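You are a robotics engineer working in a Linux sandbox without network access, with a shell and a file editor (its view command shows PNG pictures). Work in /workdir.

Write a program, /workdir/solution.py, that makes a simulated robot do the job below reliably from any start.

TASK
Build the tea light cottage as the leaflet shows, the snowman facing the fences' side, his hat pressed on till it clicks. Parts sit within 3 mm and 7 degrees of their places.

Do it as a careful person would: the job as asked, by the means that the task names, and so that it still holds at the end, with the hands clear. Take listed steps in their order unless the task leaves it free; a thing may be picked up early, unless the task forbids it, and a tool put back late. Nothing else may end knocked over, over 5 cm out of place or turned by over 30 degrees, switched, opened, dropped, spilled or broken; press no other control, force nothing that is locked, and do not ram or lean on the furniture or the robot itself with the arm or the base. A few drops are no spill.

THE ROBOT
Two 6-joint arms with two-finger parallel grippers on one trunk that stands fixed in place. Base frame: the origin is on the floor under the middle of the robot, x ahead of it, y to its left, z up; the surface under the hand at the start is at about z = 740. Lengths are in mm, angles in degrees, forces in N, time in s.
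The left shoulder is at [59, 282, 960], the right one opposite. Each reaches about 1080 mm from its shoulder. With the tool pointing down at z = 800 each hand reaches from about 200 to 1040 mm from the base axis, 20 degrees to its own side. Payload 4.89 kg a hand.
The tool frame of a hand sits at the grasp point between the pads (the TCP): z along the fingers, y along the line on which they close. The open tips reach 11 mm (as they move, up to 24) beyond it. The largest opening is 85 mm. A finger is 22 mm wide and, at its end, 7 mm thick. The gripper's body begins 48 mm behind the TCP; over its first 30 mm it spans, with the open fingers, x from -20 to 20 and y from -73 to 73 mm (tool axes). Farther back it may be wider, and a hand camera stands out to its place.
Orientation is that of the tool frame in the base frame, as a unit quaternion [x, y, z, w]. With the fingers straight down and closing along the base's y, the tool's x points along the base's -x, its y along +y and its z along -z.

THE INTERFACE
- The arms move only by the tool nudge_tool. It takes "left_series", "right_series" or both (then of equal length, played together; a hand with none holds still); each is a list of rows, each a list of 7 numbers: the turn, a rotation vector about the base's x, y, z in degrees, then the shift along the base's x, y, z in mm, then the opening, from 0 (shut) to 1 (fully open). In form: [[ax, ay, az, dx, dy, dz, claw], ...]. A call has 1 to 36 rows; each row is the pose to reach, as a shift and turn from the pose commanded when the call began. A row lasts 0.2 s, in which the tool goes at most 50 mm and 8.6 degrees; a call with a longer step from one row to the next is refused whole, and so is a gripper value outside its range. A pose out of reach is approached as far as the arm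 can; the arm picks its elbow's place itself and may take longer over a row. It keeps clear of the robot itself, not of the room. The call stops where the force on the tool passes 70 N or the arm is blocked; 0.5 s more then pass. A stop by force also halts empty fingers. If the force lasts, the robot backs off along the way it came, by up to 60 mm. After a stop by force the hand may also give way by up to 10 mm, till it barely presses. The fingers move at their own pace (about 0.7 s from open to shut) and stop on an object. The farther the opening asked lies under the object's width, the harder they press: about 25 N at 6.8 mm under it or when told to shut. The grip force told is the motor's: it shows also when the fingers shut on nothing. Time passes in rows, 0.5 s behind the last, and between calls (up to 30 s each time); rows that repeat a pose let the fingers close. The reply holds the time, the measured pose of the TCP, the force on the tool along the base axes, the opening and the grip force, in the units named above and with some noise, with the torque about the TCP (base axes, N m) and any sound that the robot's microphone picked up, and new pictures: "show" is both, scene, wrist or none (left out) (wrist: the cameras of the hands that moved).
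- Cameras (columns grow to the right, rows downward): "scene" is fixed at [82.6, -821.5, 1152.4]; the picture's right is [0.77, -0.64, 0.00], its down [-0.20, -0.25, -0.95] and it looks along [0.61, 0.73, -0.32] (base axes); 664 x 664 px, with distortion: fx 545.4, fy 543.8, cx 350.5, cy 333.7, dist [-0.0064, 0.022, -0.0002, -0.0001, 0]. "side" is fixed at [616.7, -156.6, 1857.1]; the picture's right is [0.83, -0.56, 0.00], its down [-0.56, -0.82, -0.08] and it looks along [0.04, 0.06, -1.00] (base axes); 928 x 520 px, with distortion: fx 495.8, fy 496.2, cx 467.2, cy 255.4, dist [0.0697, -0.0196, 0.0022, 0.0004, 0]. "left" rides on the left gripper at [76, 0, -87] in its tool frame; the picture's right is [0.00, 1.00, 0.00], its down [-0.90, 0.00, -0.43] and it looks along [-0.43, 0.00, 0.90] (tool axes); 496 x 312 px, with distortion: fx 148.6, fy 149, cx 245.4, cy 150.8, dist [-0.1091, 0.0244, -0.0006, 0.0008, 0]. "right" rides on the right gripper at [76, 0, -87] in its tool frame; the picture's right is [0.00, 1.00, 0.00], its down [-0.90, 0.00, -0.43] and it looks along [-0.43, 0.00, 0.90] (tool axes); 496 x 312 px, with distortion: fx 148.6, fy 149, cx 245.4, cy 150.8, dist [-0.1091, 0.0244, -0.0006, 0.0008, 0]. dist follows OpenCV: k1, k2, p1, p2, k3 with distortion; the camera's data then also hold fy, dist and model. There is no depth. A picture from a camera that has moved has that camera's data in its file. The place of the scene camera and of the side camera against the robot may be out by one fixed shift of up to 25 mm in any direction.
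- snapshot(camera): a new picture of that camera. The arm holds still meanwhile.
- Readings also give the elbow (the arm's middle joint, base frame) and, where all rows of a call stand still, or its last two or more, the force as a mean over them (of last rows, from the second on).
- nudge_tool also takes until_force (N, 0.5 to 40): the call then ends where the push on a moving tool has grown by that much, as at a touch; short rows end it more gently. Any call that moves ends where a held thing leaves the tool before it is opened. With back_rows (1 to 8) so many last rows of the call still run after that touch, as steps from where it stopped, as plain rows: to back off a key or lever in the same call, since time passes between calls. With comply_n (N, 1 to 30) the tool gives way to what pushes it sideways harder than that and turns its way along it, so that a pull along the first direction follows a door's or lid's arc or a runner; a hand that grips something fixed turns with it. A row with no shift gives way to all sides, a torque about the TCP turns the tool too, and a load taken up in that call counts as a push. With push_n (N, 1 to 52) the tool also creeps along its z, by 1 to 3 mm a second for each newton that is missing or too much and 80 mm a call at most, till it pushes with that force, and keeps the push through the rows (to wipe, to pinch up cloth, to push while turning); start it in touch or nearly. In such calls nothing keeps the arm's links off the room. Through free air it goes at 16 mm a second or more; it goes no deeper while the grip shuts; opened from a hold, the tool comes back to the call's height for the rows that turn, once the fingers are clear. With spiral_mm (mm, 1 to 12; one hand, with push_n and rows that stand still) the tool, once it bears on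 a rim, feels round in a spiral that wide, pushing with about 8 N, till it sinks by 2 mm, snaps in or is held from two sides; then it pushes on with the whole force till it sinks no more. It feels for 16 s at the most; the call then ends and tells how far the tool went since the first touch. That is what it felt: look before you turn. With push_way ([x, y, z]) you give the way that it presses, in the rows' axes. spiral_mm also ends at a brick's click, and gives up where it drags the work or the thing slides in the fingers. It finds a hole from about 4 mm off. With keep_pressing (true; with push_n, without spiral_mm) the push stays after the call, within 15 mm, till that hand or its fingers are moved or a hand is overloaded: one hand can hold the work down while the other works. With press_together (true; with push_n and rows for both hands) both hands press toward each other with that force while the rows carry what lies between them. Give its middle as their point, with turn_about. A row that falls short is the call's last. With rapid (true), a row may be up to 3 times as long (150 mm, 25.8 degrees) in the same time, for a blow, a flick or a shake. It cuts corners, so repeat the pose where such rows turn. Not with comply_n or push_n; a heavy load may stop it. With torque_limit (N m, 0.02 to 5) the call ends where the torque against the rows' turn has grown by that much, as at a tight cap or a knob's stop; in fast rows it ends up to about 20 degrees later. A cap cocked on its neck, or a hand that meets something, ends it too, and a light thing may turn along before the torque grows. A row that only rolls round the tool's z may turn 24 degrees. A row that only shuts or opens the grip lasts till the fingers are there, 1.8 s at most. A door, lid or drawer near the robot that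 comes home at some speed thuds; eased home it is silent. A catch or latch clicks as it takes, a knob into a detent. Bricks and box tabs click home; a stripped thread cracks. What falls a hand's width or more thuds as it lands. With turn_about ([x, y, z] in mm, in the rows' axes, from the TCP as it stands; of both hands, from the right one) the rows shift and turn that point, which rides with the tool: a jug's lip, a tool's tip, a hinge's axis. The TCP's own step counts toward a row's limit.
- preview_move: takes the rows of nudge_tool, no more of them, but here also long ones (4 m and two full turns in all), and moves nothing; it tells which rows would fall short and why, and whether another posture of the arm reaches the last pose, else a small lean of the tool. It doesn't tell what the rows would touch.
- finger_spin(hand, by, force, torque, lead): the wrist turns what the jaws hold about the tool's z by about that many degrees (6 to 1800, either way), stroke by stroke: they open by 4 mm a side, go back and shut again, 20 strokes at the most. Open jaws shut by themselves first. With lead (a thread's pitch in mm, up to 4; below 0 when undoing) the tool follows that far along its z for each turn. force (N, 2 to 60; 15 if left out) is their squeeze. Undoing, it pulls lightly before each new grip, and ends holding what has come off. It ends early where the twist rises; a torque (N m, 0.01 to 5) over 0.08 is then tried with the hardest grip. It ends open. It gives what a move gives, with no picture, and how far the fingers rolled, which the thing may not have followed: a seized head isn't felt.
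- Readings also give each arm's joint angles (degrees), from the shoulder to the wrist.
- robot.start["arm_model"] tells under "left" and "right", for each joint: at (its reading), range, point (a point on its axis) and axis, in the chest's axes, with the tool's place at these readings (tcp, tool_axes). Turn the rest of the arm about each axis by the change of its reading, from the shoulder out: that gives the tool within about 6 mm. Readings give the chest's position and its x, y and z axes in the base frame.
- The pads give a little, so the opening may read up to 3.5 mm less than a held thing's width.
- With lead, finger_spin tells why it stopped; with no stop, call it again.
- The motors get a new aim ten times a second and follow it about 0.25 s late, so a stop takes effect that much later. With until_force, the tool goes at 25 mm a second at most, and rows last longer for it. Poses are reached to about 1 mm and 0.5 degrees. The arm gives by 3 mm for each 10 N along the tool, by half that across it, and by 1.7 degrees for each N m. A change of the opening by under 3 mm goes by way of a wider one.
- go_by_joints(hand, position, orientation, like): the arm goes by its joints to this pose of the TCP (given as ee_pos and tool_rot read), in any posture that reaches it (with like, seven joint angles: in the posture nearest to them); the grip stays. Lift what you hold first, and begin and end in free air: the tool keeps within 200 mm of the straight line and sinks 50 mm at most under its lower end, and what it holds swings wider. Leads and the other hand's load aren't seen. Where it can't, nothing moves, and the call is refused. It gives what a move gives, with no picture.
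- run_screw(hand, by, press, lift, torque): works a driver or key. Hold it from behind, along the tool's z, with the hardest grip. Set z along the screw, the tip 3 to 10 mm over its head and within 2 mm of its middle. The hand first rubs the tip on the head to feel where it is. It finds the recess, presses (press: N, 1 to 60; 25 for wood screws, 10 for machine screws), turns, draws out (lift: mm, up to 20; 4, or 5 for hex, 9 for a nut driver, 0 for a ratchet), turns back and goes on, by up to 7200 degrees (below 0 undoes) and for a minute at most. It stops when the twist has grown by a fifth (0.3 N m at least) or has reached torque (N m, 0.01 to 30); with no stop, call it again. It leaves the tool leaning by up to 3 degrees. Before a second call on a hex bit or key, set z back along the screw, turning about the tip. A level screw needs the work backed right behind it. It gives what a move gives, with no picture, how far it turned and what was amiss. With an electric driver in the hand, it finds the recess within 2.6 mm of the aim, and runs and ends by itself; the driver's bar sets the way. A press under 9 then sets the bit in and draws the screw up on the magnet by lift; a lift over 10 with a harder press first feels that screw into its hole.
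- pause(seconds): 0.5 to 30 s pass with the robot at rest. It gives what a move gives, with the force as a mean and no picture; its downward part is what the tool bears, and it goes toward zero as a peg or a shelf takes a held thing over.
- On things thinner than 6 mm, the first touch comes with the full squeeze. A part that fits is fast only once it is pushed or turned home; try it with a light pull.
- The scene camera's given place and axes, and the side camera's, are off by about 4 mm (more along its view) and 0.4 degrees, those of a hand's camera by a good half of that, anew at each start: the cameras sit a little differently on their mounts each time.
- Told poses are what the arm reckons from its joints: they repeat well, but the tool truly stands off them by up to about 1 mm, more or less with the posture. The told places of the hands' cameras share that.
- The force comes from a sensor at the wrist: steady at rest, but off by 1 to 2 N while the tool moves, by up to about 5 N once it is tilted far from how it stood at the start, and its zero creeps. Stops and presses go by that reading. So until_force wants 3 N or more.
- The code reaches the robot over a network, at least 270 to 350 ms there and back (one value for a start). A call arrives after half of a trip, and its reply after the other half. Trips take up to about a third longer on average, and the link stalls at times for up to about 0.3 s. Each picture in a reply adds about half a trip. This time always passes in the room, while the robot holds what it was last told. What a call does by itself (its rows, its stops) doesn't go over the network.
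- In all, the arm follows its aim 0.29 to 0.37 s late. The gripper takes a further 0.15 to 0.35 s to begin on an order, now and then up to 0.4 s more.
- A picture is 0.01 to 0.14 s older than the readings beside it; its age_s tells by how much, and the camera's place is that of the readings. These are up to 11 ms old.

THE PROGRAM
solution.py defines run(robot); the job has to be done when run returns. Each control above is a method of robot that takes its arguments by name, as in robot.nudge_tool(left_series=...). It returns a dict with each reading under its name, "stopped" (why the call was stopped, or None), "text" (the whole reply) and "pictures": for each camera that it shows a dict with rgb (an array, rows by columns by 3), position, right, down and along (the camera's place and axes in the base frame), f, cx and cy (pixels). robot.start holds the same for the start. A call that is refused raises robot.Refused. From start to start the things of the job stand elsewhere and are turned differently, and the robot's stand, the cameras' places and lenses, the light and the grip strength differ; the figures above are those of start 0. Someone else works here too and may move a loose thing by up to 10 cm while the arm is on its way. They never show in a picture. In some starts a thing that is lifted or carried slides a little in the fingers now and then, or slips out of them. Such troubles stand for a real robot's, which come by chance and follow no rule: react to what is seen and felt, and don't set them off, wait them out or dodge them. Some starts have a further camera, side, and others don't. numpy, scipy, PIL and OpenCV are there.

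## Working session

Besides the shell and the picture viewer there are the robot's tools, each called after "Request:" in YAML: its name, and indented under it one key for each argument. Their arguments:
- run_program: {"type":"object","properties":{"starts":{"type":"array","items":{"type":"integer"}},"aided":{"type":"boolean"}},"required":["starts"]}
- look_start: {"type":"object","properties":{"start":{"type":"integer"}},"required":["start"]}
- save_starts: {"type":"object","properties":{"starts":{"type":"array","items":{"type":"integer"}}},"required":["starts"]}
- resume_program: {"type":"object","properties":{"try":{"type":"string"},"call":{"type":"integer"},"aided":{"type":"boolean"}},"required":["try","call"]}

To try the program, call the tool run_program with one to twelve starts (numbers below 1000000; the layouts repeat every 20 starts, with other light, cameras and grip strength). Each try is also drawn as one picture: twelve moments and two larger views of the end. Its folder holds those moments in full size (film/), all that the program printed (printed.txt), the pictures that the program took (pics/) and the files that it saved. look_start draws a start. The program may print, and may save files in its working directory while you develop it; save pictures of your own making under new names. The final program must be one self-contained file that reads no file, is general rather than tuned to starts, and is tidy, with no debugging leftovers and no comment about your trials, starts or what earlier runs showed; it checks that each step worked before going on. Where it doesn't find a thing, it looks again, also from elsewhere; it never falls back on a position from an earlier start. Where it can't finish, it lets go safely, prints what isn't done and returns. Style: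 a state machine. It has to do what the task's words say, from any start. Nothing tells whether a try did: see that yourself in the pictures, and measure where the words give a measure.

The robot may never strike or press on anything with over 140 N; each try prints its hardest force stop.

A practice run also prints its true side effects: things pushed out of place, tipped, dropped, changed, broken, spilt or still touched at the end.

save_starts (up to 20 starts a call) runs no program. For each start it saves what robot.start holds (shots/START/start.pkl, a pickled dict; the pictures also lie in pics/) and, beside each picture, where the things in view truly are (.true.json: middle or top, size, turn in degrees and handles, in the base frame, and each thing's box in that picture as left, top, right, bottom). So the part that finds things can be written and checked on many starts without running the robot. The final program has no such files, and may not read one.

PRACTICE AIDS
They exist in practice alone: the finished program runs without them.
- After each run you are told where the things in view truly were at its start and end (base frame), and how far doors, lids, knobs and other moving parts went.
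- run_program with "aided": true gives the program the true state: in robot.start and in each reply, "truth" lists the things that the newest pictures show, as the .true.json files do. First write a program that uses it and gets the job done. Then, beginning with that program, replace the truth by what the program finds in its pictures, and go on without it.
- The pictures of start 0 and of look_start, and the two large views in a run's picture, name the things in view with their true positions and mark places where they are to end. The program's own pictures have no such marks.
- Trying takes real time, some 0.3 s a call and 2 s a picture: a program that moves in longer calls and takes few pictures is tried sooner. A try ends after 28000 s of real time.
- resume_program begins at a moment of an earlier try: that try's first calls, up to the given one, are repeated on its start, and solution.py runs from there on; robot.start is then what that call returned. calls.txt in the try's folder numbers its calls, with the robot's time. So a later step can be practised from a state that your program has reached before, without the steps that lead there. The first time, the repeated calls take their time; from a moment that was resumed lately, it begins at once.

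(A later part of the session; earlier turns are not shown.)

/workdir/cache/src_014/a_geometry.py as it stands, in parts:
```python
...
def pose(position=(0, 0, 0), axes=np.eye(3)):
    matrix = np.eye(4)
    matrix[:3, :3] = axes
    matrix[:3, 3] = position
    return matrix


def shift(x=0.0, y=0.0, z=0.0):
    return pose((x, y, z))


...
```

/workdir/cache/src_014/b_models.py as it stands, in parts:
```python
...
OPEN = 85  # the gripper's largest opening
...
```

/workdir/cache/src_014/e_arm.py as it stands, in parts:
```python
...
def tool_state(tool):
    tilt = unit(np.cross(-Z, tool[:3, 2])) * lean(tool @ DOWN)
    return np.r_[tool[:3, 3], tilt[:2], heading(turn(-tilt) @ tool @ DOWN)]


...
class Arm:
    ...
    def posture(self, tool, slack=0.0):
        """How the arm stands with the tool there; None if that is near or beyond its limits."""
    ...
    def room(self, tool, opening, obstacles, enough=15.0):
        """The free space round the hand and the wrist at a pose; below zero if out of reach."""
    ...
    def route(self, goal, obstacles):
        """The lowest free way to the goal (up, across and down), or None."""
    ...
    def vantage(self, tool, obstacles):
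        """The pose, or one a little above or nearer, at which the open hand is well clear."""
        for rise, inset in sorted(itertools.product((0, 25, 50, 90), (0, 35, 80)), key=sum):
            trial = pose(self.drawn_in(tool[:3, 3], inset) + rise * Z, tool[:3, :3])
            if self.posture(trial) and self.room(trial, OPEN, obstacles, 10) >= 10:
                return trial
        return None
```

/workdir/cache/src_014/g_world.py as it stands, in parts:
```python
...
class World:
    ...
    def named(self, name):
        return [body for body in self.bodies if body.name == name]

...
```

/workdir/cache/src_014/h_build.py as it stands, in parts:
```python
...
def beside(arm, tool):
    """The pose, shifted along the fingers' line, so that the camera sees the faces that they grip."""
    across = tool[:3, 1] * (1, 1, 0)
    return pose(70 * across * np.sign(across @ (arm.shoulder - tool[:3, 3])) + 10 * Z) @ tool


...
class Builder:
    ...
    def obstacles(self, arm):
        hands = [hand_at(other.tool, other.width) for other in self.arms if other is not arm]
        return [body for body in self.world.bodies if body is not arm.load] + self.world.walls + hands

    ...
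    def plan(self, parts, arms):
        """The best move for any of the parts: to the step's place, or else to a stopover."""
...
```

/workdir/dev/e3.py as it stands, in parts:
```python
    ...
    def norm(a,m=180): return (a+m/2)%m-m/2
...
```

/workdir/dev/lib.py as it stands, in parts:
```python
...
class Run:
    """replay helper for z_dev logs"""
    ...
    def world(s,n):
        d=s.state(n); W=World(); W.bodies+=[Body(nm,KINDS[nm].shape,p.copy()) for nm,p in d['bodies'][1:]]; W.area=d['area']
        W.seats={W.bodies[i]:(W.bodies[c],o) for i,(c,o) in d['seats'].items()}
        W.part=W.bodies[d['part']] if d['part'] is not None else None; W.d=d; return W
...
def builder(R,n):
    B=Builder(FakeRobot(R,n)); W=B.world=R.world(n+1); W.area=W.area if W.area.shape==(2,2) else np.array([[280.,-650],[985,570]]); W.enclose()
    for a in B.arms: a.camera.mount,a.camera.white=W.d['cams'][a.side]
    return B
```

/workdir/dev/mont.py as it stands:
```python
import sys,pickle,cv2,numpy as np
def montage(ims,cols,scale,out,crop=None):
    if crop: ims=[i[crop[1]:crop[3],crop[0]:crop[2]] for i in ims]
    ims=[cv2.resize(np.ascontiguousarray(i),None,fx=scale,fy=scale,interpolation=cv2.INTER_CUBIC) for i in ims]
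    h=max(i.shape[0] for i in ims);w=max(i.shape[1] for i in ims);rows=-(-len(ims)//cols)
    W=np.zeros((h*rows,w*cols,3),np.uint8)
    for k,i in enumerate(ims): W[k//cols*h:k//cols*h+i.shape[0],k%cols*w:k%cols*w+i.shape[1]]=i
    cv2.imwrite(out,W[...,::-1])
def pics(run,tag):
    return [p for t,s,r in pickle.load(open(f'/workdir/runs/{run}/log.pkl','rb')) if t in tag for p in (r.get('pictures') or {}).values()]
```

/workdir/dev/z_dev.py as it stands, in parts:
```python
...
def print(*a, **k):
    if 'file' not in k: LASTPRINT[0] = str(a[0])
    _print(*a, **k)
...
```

View /workdir/pics/a.png

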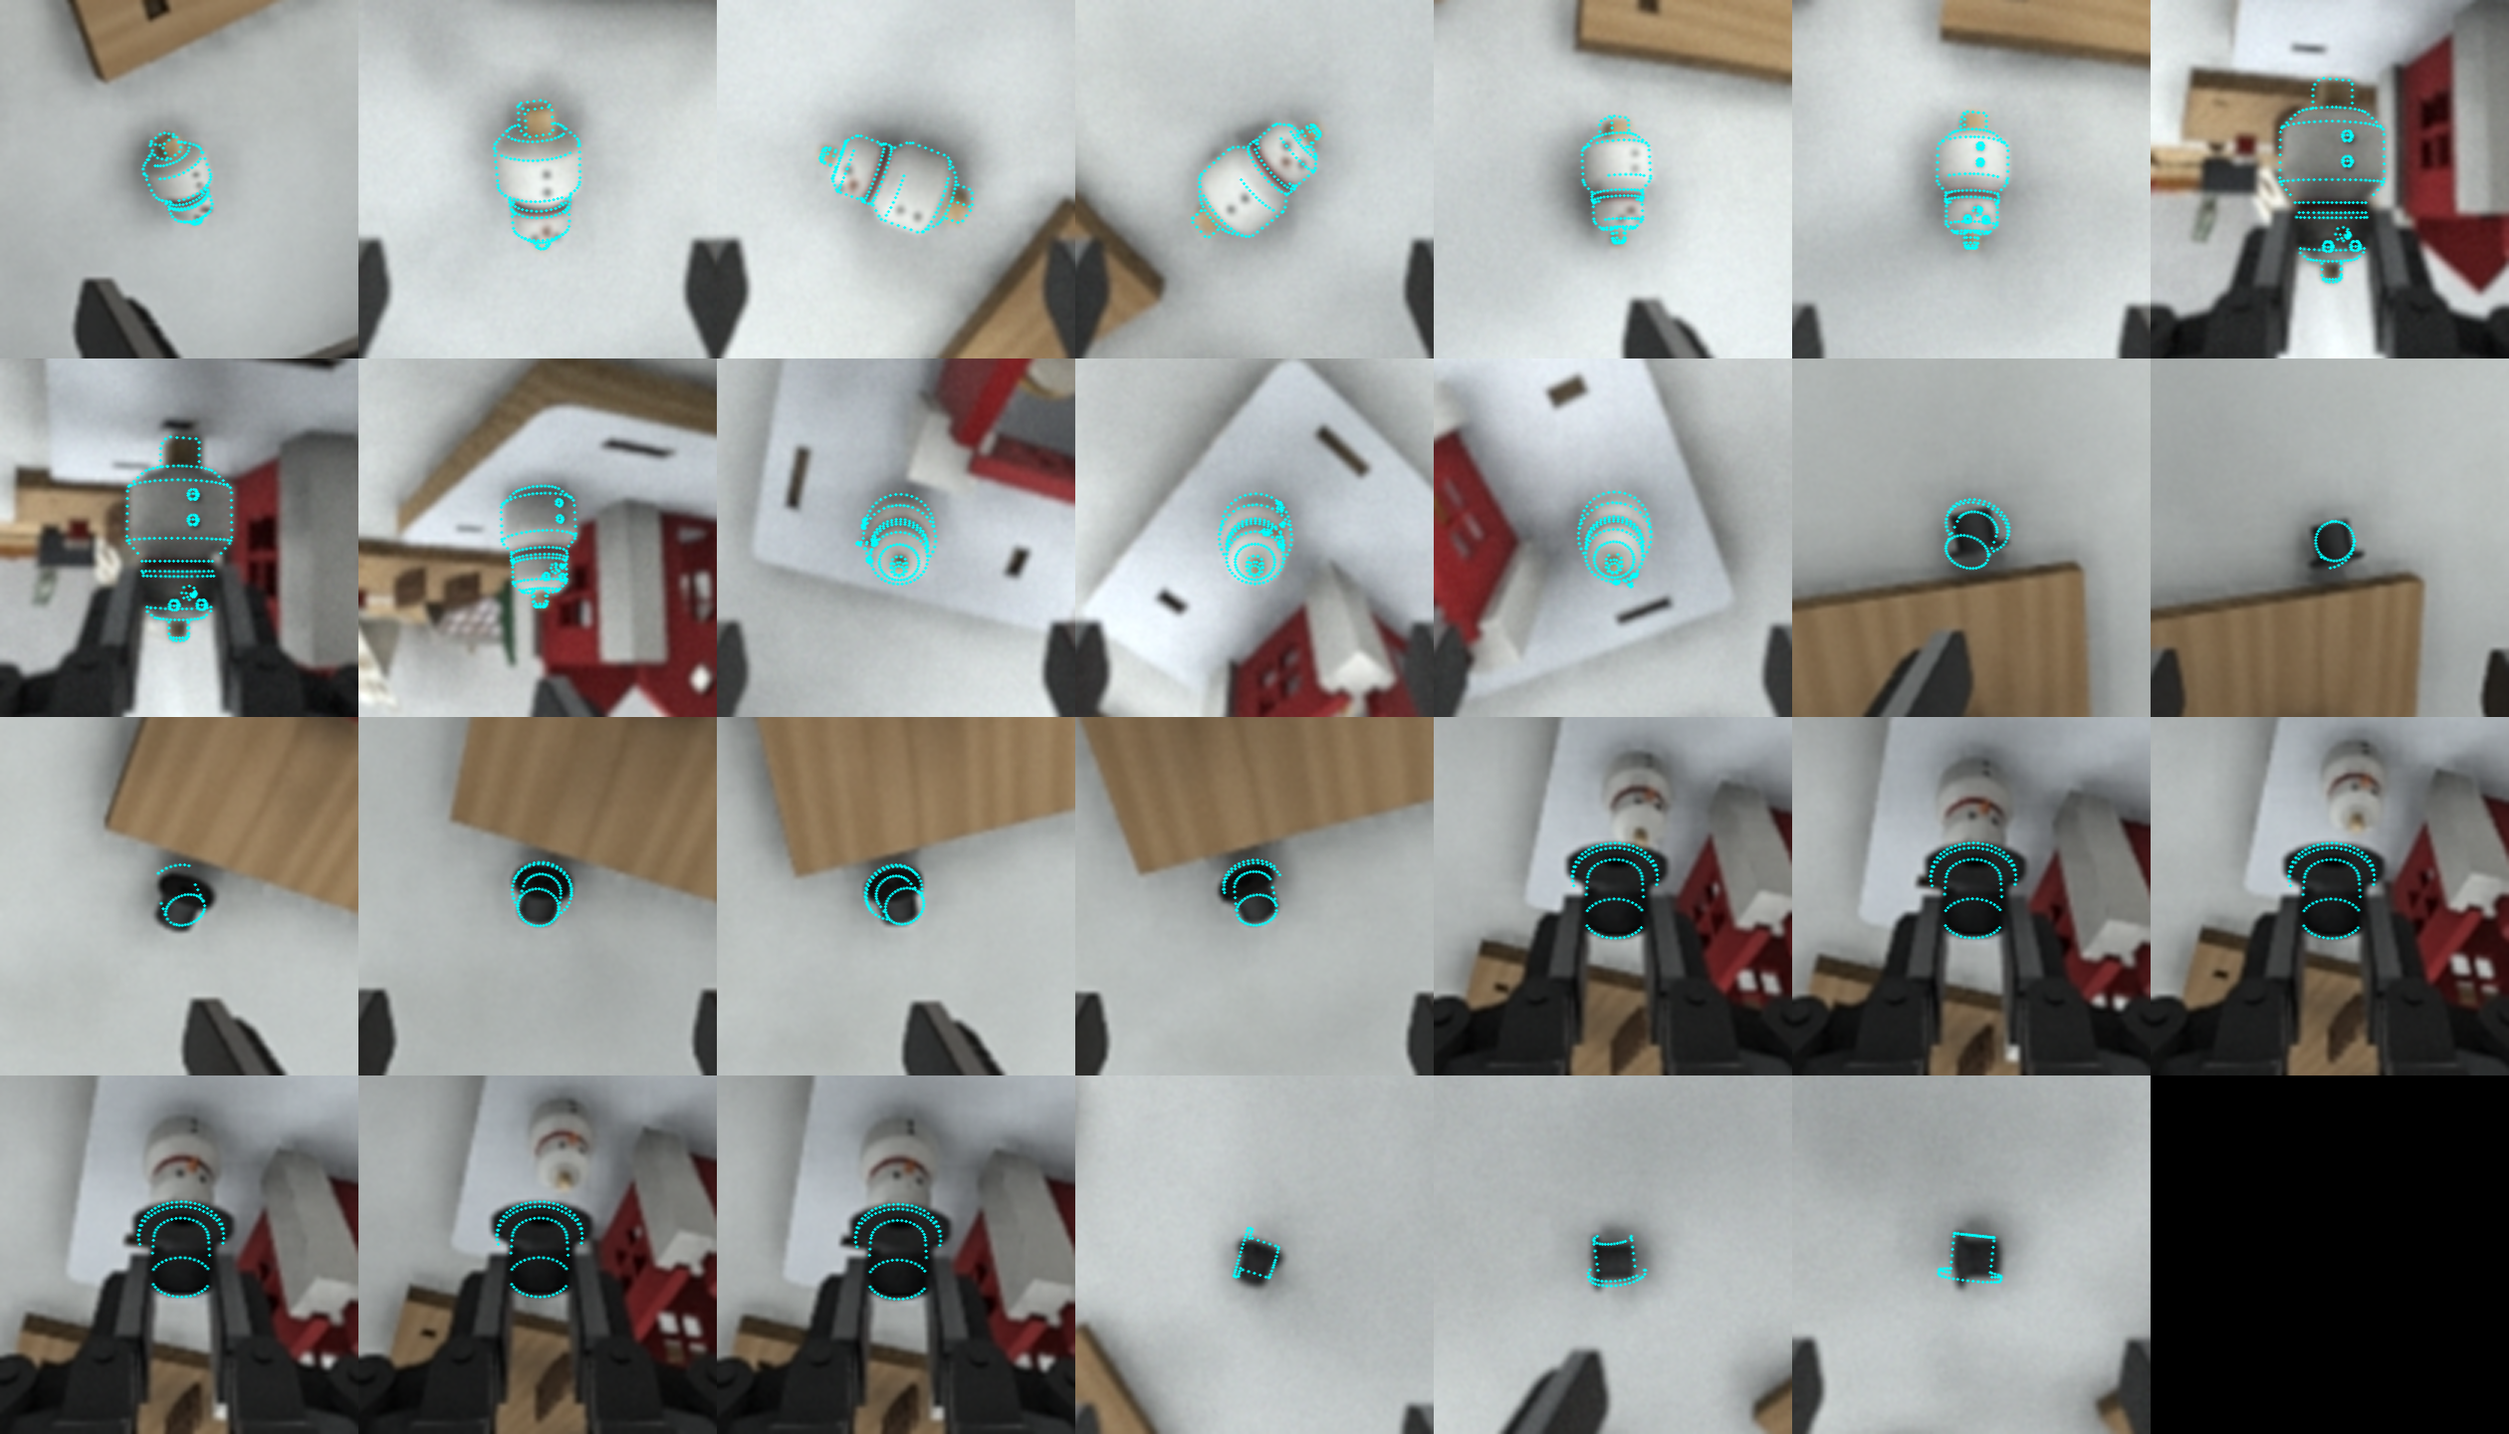

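View /workdir/pics/b.png

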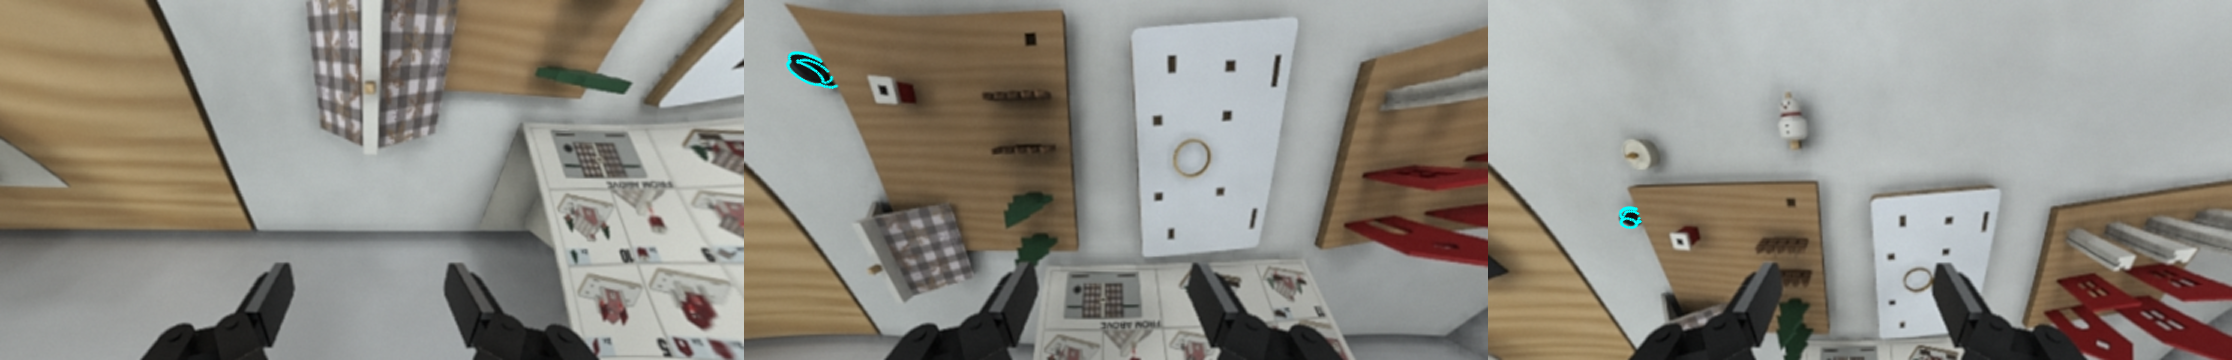

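```bash
cd /workdir; sed -n '/=== 4 post/,/=== 5 win/p;/=== 7 side/,/=== 9 snow/p;/=== 11 roof/,/=== 12 chim/p' runs/014_start15/dev.txt | grep -v "landed\|F-STOP" | cut -c1-190; cd dev; export OMP_NUM_THREADS=1 OPENBLAS_NUM_THREADS=1; cat > t55.py <<'E'
from lib import *
R=Run('014_start15')
for rng,nm in ((range(292,303),'roof'),(range(89,96),'post'),(range(193,197),'side'),(range(227,232),'side')):
  for n in rng:
    kw,r=R.calls[n]; sd='left' if 'left_series' in kw else 'right'; p=np.array(r[sd+'_ee_pos'])
    print(n,sd,p,r[sd+'_width'],len(kw[sd+'_series']),r['time'],[ (t['centre'],t['yaw'],t['tilt']) for t in sorted([t for t in r.get('truth') or [] if nm in t['name']],key=lambda t:norm(p-t['centre']))[:1+(nm=='side')]])
E
python3 t55.py
```

```text
c84 choose->LOOK 0s === 4 post left cost 1.6 final True
c86 look->PICK 0s [516.6 185.5 746.5] l0 [err [-1.2 -0.4  0.5] yaw -0 tilt 0/0] slant 0 w20
c91 pick->CARRY 0s w 20.0
    c92 [] z878.9 F[0.2, 0.1, -0.2] T[-0.02, 0.03, -0.01] w0.0 stopped in row 16 (left hand): the held thing left the tool; the commanded pose is now the measured one 
c92 recover->SEARCH 0s Step 5: the post has slipped.
    best post sh0.45 g58 [683.1  69.2 766. ] l90 2s
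c95 search->CHOOSE 3s 
c95 choose->LOOK 0s === 4 post right cost 2.6 final False
    settle post sh0.45 [683.8  68.8 769.8] 119 l90
    best post sh0.45 g49 [683.8  68.7 770. ] l90 2s
    settle post sh0.45 [683.8  68.8 769.8] 119 l90
c100 look->PICK 3s [683.8  68.8 769.8] l90 [err [ 0.3  0.8 -0.2] yaw -36 tilt 90/90] slant 0 w20
c105 pick->CARRY 0s w 20.0
    load foot[-0.3  0.5  1.1] rot[-0.   0.   0.3] [err [-0.1 -0.4 -1.3] yaw -18 tilt 90/90]
    load foot[-0.4  0.4  1.4] rot[-0.  -0.   0.2] [err [-0.  -0.9 -1.6] yaw -20 tilt 90/90]
c111 seat->CHECK 0s height -1.7 side [-1.  -1.7] -0.3
    placed post d1.6 a1.7 [-1.4 -0.5 -0.8] [1.1 1.3 0.2] q0.83
    in_place True sh0.47
c114 check->CHOOSE 0s 
c114 choose->LOOK 0s === 4 post right cost 6.8 final True
    settle post sh0.33 [418.8 -78.4 749.9] 1 l90
    best post sh0.32 g20 [418.8 -78.5 750. ] l90 1s
    settle post sh0.33 [418.8 -78.4 749.9] 1 l90
c116 look->PICK 2s [418.8 -78.4 749.9] l90 [err [ 0.3 -0.4 -0.1] yaw -1 tilt 90/90] slant 30 w20
c121 pick->CARRY 0s w 20.0
    load foot[-0.   0.4  0.2] rot[-0.1 -0.1  0.1] [err [0.1 0.6 0.4] yaw 0 tilt 0/0]
    load foot[0. 0. 0.] rot[-0. -0. -0.] [err [0.4 0.3 0.1] yaw 0 tilt 1/0]
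    best plinth sh0.14 g417 [689.  -55.2 760. ] l0 5s
    track plinth False d[0. 0. 0.] -0.0 q0.10
c126 recover->CARRY 0s Step 5: the plinth had to be found anew.
    load foot[-0.   0.4  0.2] rot[-0.1 -0.1  0.1] [err [-0.5  0.1  0.4] yaw 0 tilt 1/1]
    track plinth True d[-1.5  0.9 -0.5] -0.4 q0.93
    load foot[-0.  0. -0.] rot[-0. -0. -0.] [err [-0.3  0.3  0.6] yaw -0 tilt 1/1]
    track plinth True d[ 1.5 -1.4  1.3] 0.5 q0.56
c131 seat->CHECK 0s height -0.8 side [-0.1 -0.1] -0.1
    track plinth True d[ 0.1  1.5 -0.1] -0.4 q0.61
    placed post d2.1 a90.1 [ 0.3  0.6 -2.1] [ 0.5 -0.8 90.1] q0.79
    in_place False sh0.21
    track plinth True d[-0.2 -1.1 -0.2] 0.3 q0.73
    placed post d1.4 a90.1 [-0.7 -1.9 -1.1] [-0.7  1.6 90.1] q0.59
    in_place False sh0.41
c138 recover->CHOOSE 0s Step 5: the post is not in its place.
c138 choose->LOOK 0s === 4 post left cost 1.6 final True
    settle post sh0.60 [722.3  10.3 749.9] -96 l0
    best post sh0.50 g25 [719.   12.4 760. ] l0 3s
    settle post sh0.60 [722.3  10.3 749.9] -96 l0
c143 look->PICK 4s [722.3  10.3 749.9] l0 [err [-0.7  0.3  0.9] yaw 0 tilt 0/0] slant 0 w20
c148 pick->CARRY 0s w 20.0
    load foot[-0.2  0.1 -0.1] rot[ 0.  -0.1 -0.1] [err [-0.   0.3  1.1] yaw 0 tilt 0/0]
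    load foot[-0.2  0.1 -0. ] rot[-0.  -0.1  0.1] [err [-0.1  0.4  0.8] yaw -0 tilt 1/1]
c153 seat->CHECK 0s height 0.0 side [ 0.2 -0.5] 0.3
    placed post d0.6 a1.0 [ 0.5 -0.1 -0.6] [ 0.1 -0.4  0.9] q0.89
    in_place True sh0.56
c156 check->CHOOSE 0s 
c156 choose->LOOK 0s === 5 window gable left cost 1.5 final True
c188 choose->LOOK 0s === 7 side wall left cost 1.5 final True
c190 look->PICK 0s [620.3 330.6 746.5] l0 [err [ 0.4 -0.4  0.5] yaw -0 tilt 0/0] slant 0 w6
c195 recover->SEARCH 0s Step 8: the side wall has slipped.
    c196 [] z854.0 F[0.2, 0.4, -0.2] T[-0.05, 0.03, -0.01] w0.0 stopped in row 1 (left hand): the held thing left the tool; the commanded pose is now the measured one 
c196 recover->CHOOSE 0s Step 8: stopped in row 1 (left hand): the held thing left the tool; the commanded pose is now the measured one.
c196 choose->LOOK 0s === 7 side wall left cost 1.5 final True
    track small tray True d[-0.2 -1.  -0.4] 0.1 q0.89
c198 look->PICK 0s [609.8 210.6 746.1] l0 [err [-0.2 -0.4  0.1] yaw 0 tilt 0/0] slant 0 w6
c203 pick->CARRY 0s w 6.0
    load foot[-0.   0.1 -0. ] rot[ 0.  -0.   0.3] [err [-0.6 -0.5  0. ] yaw -1 tilt 0/0]
    load foot[ 0.1  0.2 -0. ] rot[-0.   0.   0.3] [err [-1.1 -0.1 -0.2] yaw -0 tilt 0/0]
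c209 seat->CHECK 0s height 0.2 side [0.3 0.7] -0.0
    placed side wall d0.6 a0.4 [-0.1  0.6  0.3] [ 0.3  0.3 -0. ] q0.70
    in_place True sh0.83
c212 check->CHOOSE 0s 
c212 choose->SEARCH 0s 
    track plinth True d[-0.2  0.7  0.5] -0.1 q0.68
    best side wall sh0.62 g48 [614.5 311.3 818. ] l180 2s
c217 search->CHOOSE 2s 
c217 recover->CHOOSE 0s Step 9: there is no way to grip the side wall.
c217 choose->SEARCH 0s 
    best side wall sh0.71 g787 [621.2 330.8 756. ] l0 3s
c223 search->CHOOSE 3s 
c223 choose->LOOK 0s === 8 side wall left cost 1.5 final True
    settle side wall sh0.95 [619.6 330.4 746.1] -95 l0
c225 look->PICK 0s [619.6 330.4 746.1] l0 [err [-0.4 -0.6  0.1] yaw -0 tilt 0/0] slant 0 w6
c230 recover->SEARCH 0s Step 9: the side wall has slipped.
    c231 [] z853.3 F[0.3, 0.6, -0.2] T[-0.09, 0.03, 0.0] w0.0 stopped in row 1 (left hand): the held thing left the tool; the commanded pose is now the measured one 
c231 recover->CHOOSE 0s Step 9: stopped in row 1 (left hand): the held thing left the tool; the commanded pose is now the measured one.
c231 choose->SEARCH 0s 
    best side wall sh0.90 g956 [620.  329.8 745.9] l0 2s
c235 search->CHOOSE 3s 
c235 choose->LOOK 0s === 8 side wall left cost 1.5 final True
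    settle side wall sh0.95 [619.4 330.1 746. ] 85 l0
c237 look->PICK 0s [619.4 330.1 746. ] l0 [err [-0.6  0.1 -0. ] yaw 0 tilt 0/0] slant 0 w6
c242 pick->CARRY 0s w 6.0
    load foot[0.  0.1 0.2] rot[-0.   0.   0.3] [err [ 0.1 -0.2  0. ] yaw -0 tilt 0/0]
    load foot[0.1 0.1 0.1] rot[-0.   0.   0.2] [err [-0.7  0.2 -0.1] yaw -0 tilt 0/0]
c249 seat->CHECK 0s height -0.6 side [ 0.3 -0.9] -0.1
    placed side wall d1.0 a0.4 [-0.7 -0.8  0.2] [-0.4 -0.2  0.1] q0.95
    in_place True sh0.85
c252 check->CHOOSE 0s 
c252 choose->LOOK 1s === 9 snowman right cost 2.7 final True
c291 choose->LOOK 0s === 11 roof right cost 1.5 final True
    settle roof sh0.74 [ 680.2 -456.4  813.7] 161 l0
c293 look->PICK 0s [ 680.2 -456.4  813.7] l0 [err [ 0.2  0.6 -0.6] yaw 0 tilt 0/0] slant 0 w14
c299 recover->CHOOSE 0s Step 12: the fingers did not close on the roof.
c299 choose->LOOK 0s === 11 roof right cost 2.1 final True
    settle roof sh0.23 [ 666.  -443.2  813.4] 158 l0
    best roof sh0.82 g1541 [ 660.7 -371.1  813.5] l0 2s
    settle roof sh0.82 [ 660.7 -371.1  813.5] -25 l0
c302 recover->CHOOSE 0s Step 12: the roof lies otherwise than it seemed.
c302 choose->LOOK 0s === 11 roof right cost 3.1 final True
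    settle roof sh0.80 [ 660.8 -371.3  813.6] -25 l0
c304 look->PICK 0s [ 660.8 -371.3  813.6] l0 [err [-0.2 -0.3 -0.6] yaw -0 tilt 0/0] slant 0 w14
c309 pick->CARRY 0s w 14.0
    load foot[0.1 0.1 5.2] rot[-0.  -0.1  0.1] [err [ 0.8 -0.  -0. ] yaw 0 tilt 1/1]
    load foot[-0.   0.1  5.3] rot[-0.  -0.1  0.1] [err [-0.1  0.5 -0.5] yaw 0 tilt 0/0]
c316 seat->CHECK 0s height 1.2 side [ 0.3 -0.8] 0.2
    placed roof d1.0 a0.3 [ 0.9 -0.4  0.1] [-0.3 -0.   0.1] q0.78
    in_place True sh0.92
c319 check->CHOOSE 0s 
c319 choose->LOOK 0s === 12 chimney right cost 1.3 final True
292 right [ 613.4 -435.1  926. ] 85.2 13 1048.9 [([680.0, -457.0, 800.0], -19.0, 0)]
293 right [ 680.2 -456.9  916.5] 85.2 7 1051.7 [([680.0, -457.0, 800.0], -19.0, 0)]
294 right [ 680.1 -456.9  916.5] 26.0 2 1054.6 [([680.0, -457.0, 800.0], -19.0, 0)]
295 right [ 680.3 -457.   886.6] 26.0 2 1056.1 [([671.0, -413.0, 800.0], -23.0, 0)]
296 right [ 680.2 -456.6  841.4] 26.0 13 1059.9 [([661.0, -371.0, 800.0], -25.0, 0)]
297 right [ 680.2 -456.6  841.5] 0.0 2 1062.1 [([661.0, -371.0, 800.0], -25.0, 0)]
298 right [ 680.2 -456.6  841.5] 26.0 2 1064.7 [([661.0, -371.0, 800.0], -25.0, 0)]
299 right [ 679.9 -456.4  886.2] 26.0 6 1067.6 [([661.0, -371.0, 800.0], -25.0, 0)]
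300 right [ 630.6 -439.6  926. ] 26.0 20 1073.0 [([661.0, -371.0, 800.0], -25.0, 0)]
301 right [ 614.  -434.5  925.9] 85.2 9 1076.8 [([661.0, -371.0, 800.0], -25.0, 0)]
302 right [ 680.  -456.5  916.2] 85.2 7 1079.6 [([661.0, -371.0, 800.0], -25.0, 0)]
89 left [516.2 185.5 830.9] 32.0 13 341.7 [([518.0, 186.0, 789.0], -95.0, 0)]
90 left [516.2 185.5 831. ] 20.0 2 343.8 [([518.0, 186.0, 789.0], -95.0, 0)]
91 left [516.2 185.4 856. ] 20.0 4 345.8 [([517.0, 186.0, 814.0], -95.0, 0)]
92 left [731.6  18.9 878.9] 0.0 16 350.2 [([644.0, 19.0, 792.0], -96.0, 0)]
93 left [731.6  18.3 894.8] 85.2 11 354.6 [([644.0, 19.0, 792.0], -96.0, 0)]
94 left [731.6  18.3 895.1] 85.2 19 360.0 [([644.0, 19.0, 792.0], -96.0, 0)]
95 left [731.3  18.6 894.9] 85.2 19 365.2 [([644.0, 19.0, 792.0], -96.0, 0)]
193 left [621.  330.3 829.8] 18.0 13 701.6 [([620.0, 331.0, 785.0], -95.0, 0), ([610.0, 211.0, 785.0], -95.0, 0)]
194 left [620.9 330.6 828.8] 6.0 2 703.7 [([621.0, 331.0, 785.0], -95.0, 0), ([610.0, 211.0, 785.0], -95.0, 0)]
195 left [620.7 330.5 854.3] 0.0 4 705.6 [([620.0, 331.0, 785.0], -95.0, 0), ([610.0, 211.0, 785.0], -95.0, 0)]
196 left [620.8 330.7 854. ] 0.0 9 706.8 [([620.0, 331.0, 785.0], -95.0, 0), ([610.0, 211.0, 785.0], -95.0, 0)]
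227 left [620.  330.2 873.8] 17.6 3 824.5 [([620.0, 331.0, 785.0], -95.0, 0), ([684.0, 15.0, 799.0], -6.0, 0)]
228 left [619.7 330.6 829.1] 17.6 13 828.2 [([620.0, 331.0, 785.0], -95.0, 0), ([684.0, 15.0, 799.0], -6.0, 0)]
229 left [619.7 330.6 829.1] 6.0 2 830.1 [([620.0, 331.0, 785.0], -95.0, 0), ([684.0, 15.0, 799.0], -6.0, 0)]
230 left [619.6 330.6 854.4] 0.0 4 832.0 [([620.0, 330.0, 785.0], -95.0, 0), ([684.0, 15.0, 799.0], -6.0, 0)]
231 left [619.9 330.9 853.3] 0.0 20 833.2 [([620.0, 330.0, 785.0], -95.0, 0), ([684.0, 15.0, 799.0], -6.0, 0)]
```

```bash
cd /workdir/dev; export OMP_NUM_THREADS=1 OPENBLAS_NUM_THREADS=1; sed -n '/=== 1 post/,+4p' ../runs/014_start16/dev.txt | head -8; cat > t55.py <<'E'
from lib import *
R=Run('014_start12')
for n in (52,53,70):
    kw,r=R.calls[n]; sd='left' if 'left_series' in kw else 'right'
    print(r['text'][:420]); print(np.array(kw[sd+'_series'])[[0,-1]], R.calls[n-1][1][sd+'_ee_pos'], r[sd+'_ee_pos'], r['left_elbow'], r['right_elbow'],r['left_ee_pos'])
R=Run('014_start16'); B=builder(R,39); W=B.world; print(W.area)
arm=B.arms[1]; print(arm.aim[:3,3], B.arms[0].aim[:3,3], R.calls[38][1]['left_ee_pos'])
W2=R.world(38); B.built=[W.named('tea light')[0]]
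mv=B.plan(W.named('post'),B.arms); print(mv.arm.side,mv.part.middle)
over=mv.part.pose@mv.grip@shift(z=-75)
for w in (beside(arm,over),over):
    g=arm.vantage(w,B.obstacles(arm)); print(tool_state(w),None if g is None else tool_state(g), arm.room(w,OPEN,B.obstacles(arm)))
    if g is not None: print(arm.route(g,B.obstacles(arm)) is not None)
print(arm.room(arm.aim,OPEN,B.obstacles(arm)), arm.posture(arm.aim))
E
python3 t55.py
```

```text
c37 choose->LOOK 0s === 1 post left cost 1.2 final True
c39 recover->CHOOSE 0s Step 2: there is no way to look at the post.
c39 choose->LOOK 0s === 1 post right cost 1.5 final True
c42 look->PICK 0s [517.4 192.6 746.3] l0 [err [-0.5 -0.4  0.3] yaw -0 tilt 0/0] slant 0 w20
c47 pick->CARRY 0s w 20.0
time: 254.0
left_ee_pos: [340.3, 379.8, 1080.1]
left_tool_rot: [-0.001, 1.0, -0.001, -0.002]
left_contact_force: [0.0, 0.0, 0.1]
left_torque: [-0.02, -0.02, 0.0]
left_width: 85.2
left_gripper_force: 0.0
left_joint angles: [-20.2, -34.6, 0.0, 122.8, 87.9, 90.0, -20.1]
left_elbow: [-164.1, 330.1, 1310.0]
right_ee_pos: [297.4, 179.5, 848.6]
right_tool_rot: [0.905, -0.286, 0.27, 0.161]
right_contact_force: [0.9, -0.9, -0
[[   0.      0.      0.    -10.51  -20.83    0.      1.  ]
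 [ -22.04  -58.46  -49.74 -124.37  -25.98  -10.02    1.  ]] [389.8, 233.2, 849.1] [297.4, 179.5, 848.6] [-164.1, 330.1, 1310.0] [157.9, -157.8, 1280.0] [340.3, 379.8, 1080.1]
time: 255.4
left_ee_pos: [340.3, 379.8, 1080.1]
left_tool_rot: [-0.001, 1.0, -0.001, -0.002]
left_contact_force: [0.2, 0.2, 0.0]
left_torque: [-0.03, 0.01, 0.0]
left_width: 85.2
left_gripper_force: 0.0
left_joint angles: [-20.2, -34.6, 0.0, 122.8, 87.9, 90.0, -20.1]
left_elbow: [-164.1, 330.1, 1310.0]
right_ee_pos: [297.5, 179.6, 848.7]
right_tool_rot: [0.905, -0.286, 0.27, 0.161]
right_contact_force: [1.0, -0.8, -1.
[[  0.     0.     0.    -0.76  29.16 -12.43   1.  ]
 [  0.     0.     0.     6.49  51.34 -22.44   1.  ]] [297.4, 179.5, 848.6] [297.5, 179.6, 848.7] [-164.1, 330.1, 1310.0] [157.9, -157.8, 1280.0] [340.3, 379.8, 1080.1]
time: 328.4
left_ee_pos: [307.0, 434.8, 1193.9]
left_tool_rot: [0.25, 0.946, 0.096, 0.181]
left_contact_force: [-0.2, 0.3, -0.2]
left_torque: [-0.03, -0.03, -0.04]
left_width: 50.5
left_gripper_force: 0.0
left_joint angles: [-58.5, -57.8, 0.0, 117.2, 76.5, 73.5, -85.6]
left_elbow: [-122.1, 109.0, 1185.9]
left hand out of reach, approached as far as the arm can: row 12 (row 12: the arm would meet the robot's body; sho
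[[  0.    -0.     0.     0.     0.    28.44   0.59]
 [ 16.45 -26.53 -41.58 -46.37  76.49 113.76   0.59]] [340.3, 379.8, 1080.1] [307.0, 434.8, 1193.9] [-122.1, 109.0, 1185.9] [202.0, -175.8, 1278.0] [307.0, 434.8, 1193.9]
[[ 275.   -665.  ]
 [ 985.15  555.  ]]
[ 339.9  379.5 1080. ] [ 339.9 -379.7 1080.2] [340.0, 379.6, 1079.9]
left [532.18 378.19 789.  ]
[537.54 447.9  915.42   0.04  -0.    -4.4 ] None -43.39782436921871
[532.17 378.1  905.42   0.04  -0.    -4.4 ] None 7.3604852554886975
15.0 Posture(stretch=np.float64(392.3332520565843), roll=np.float64(19.993875221877317), joints=array([[ 340.87,  379.5 , 1322.  ],
       [ 246.9 ,  345.31, 1322.37],
       [ 201.08,  471.23, 1322.37],
       [ 158.75,  455.83, 1213.63]]))
```

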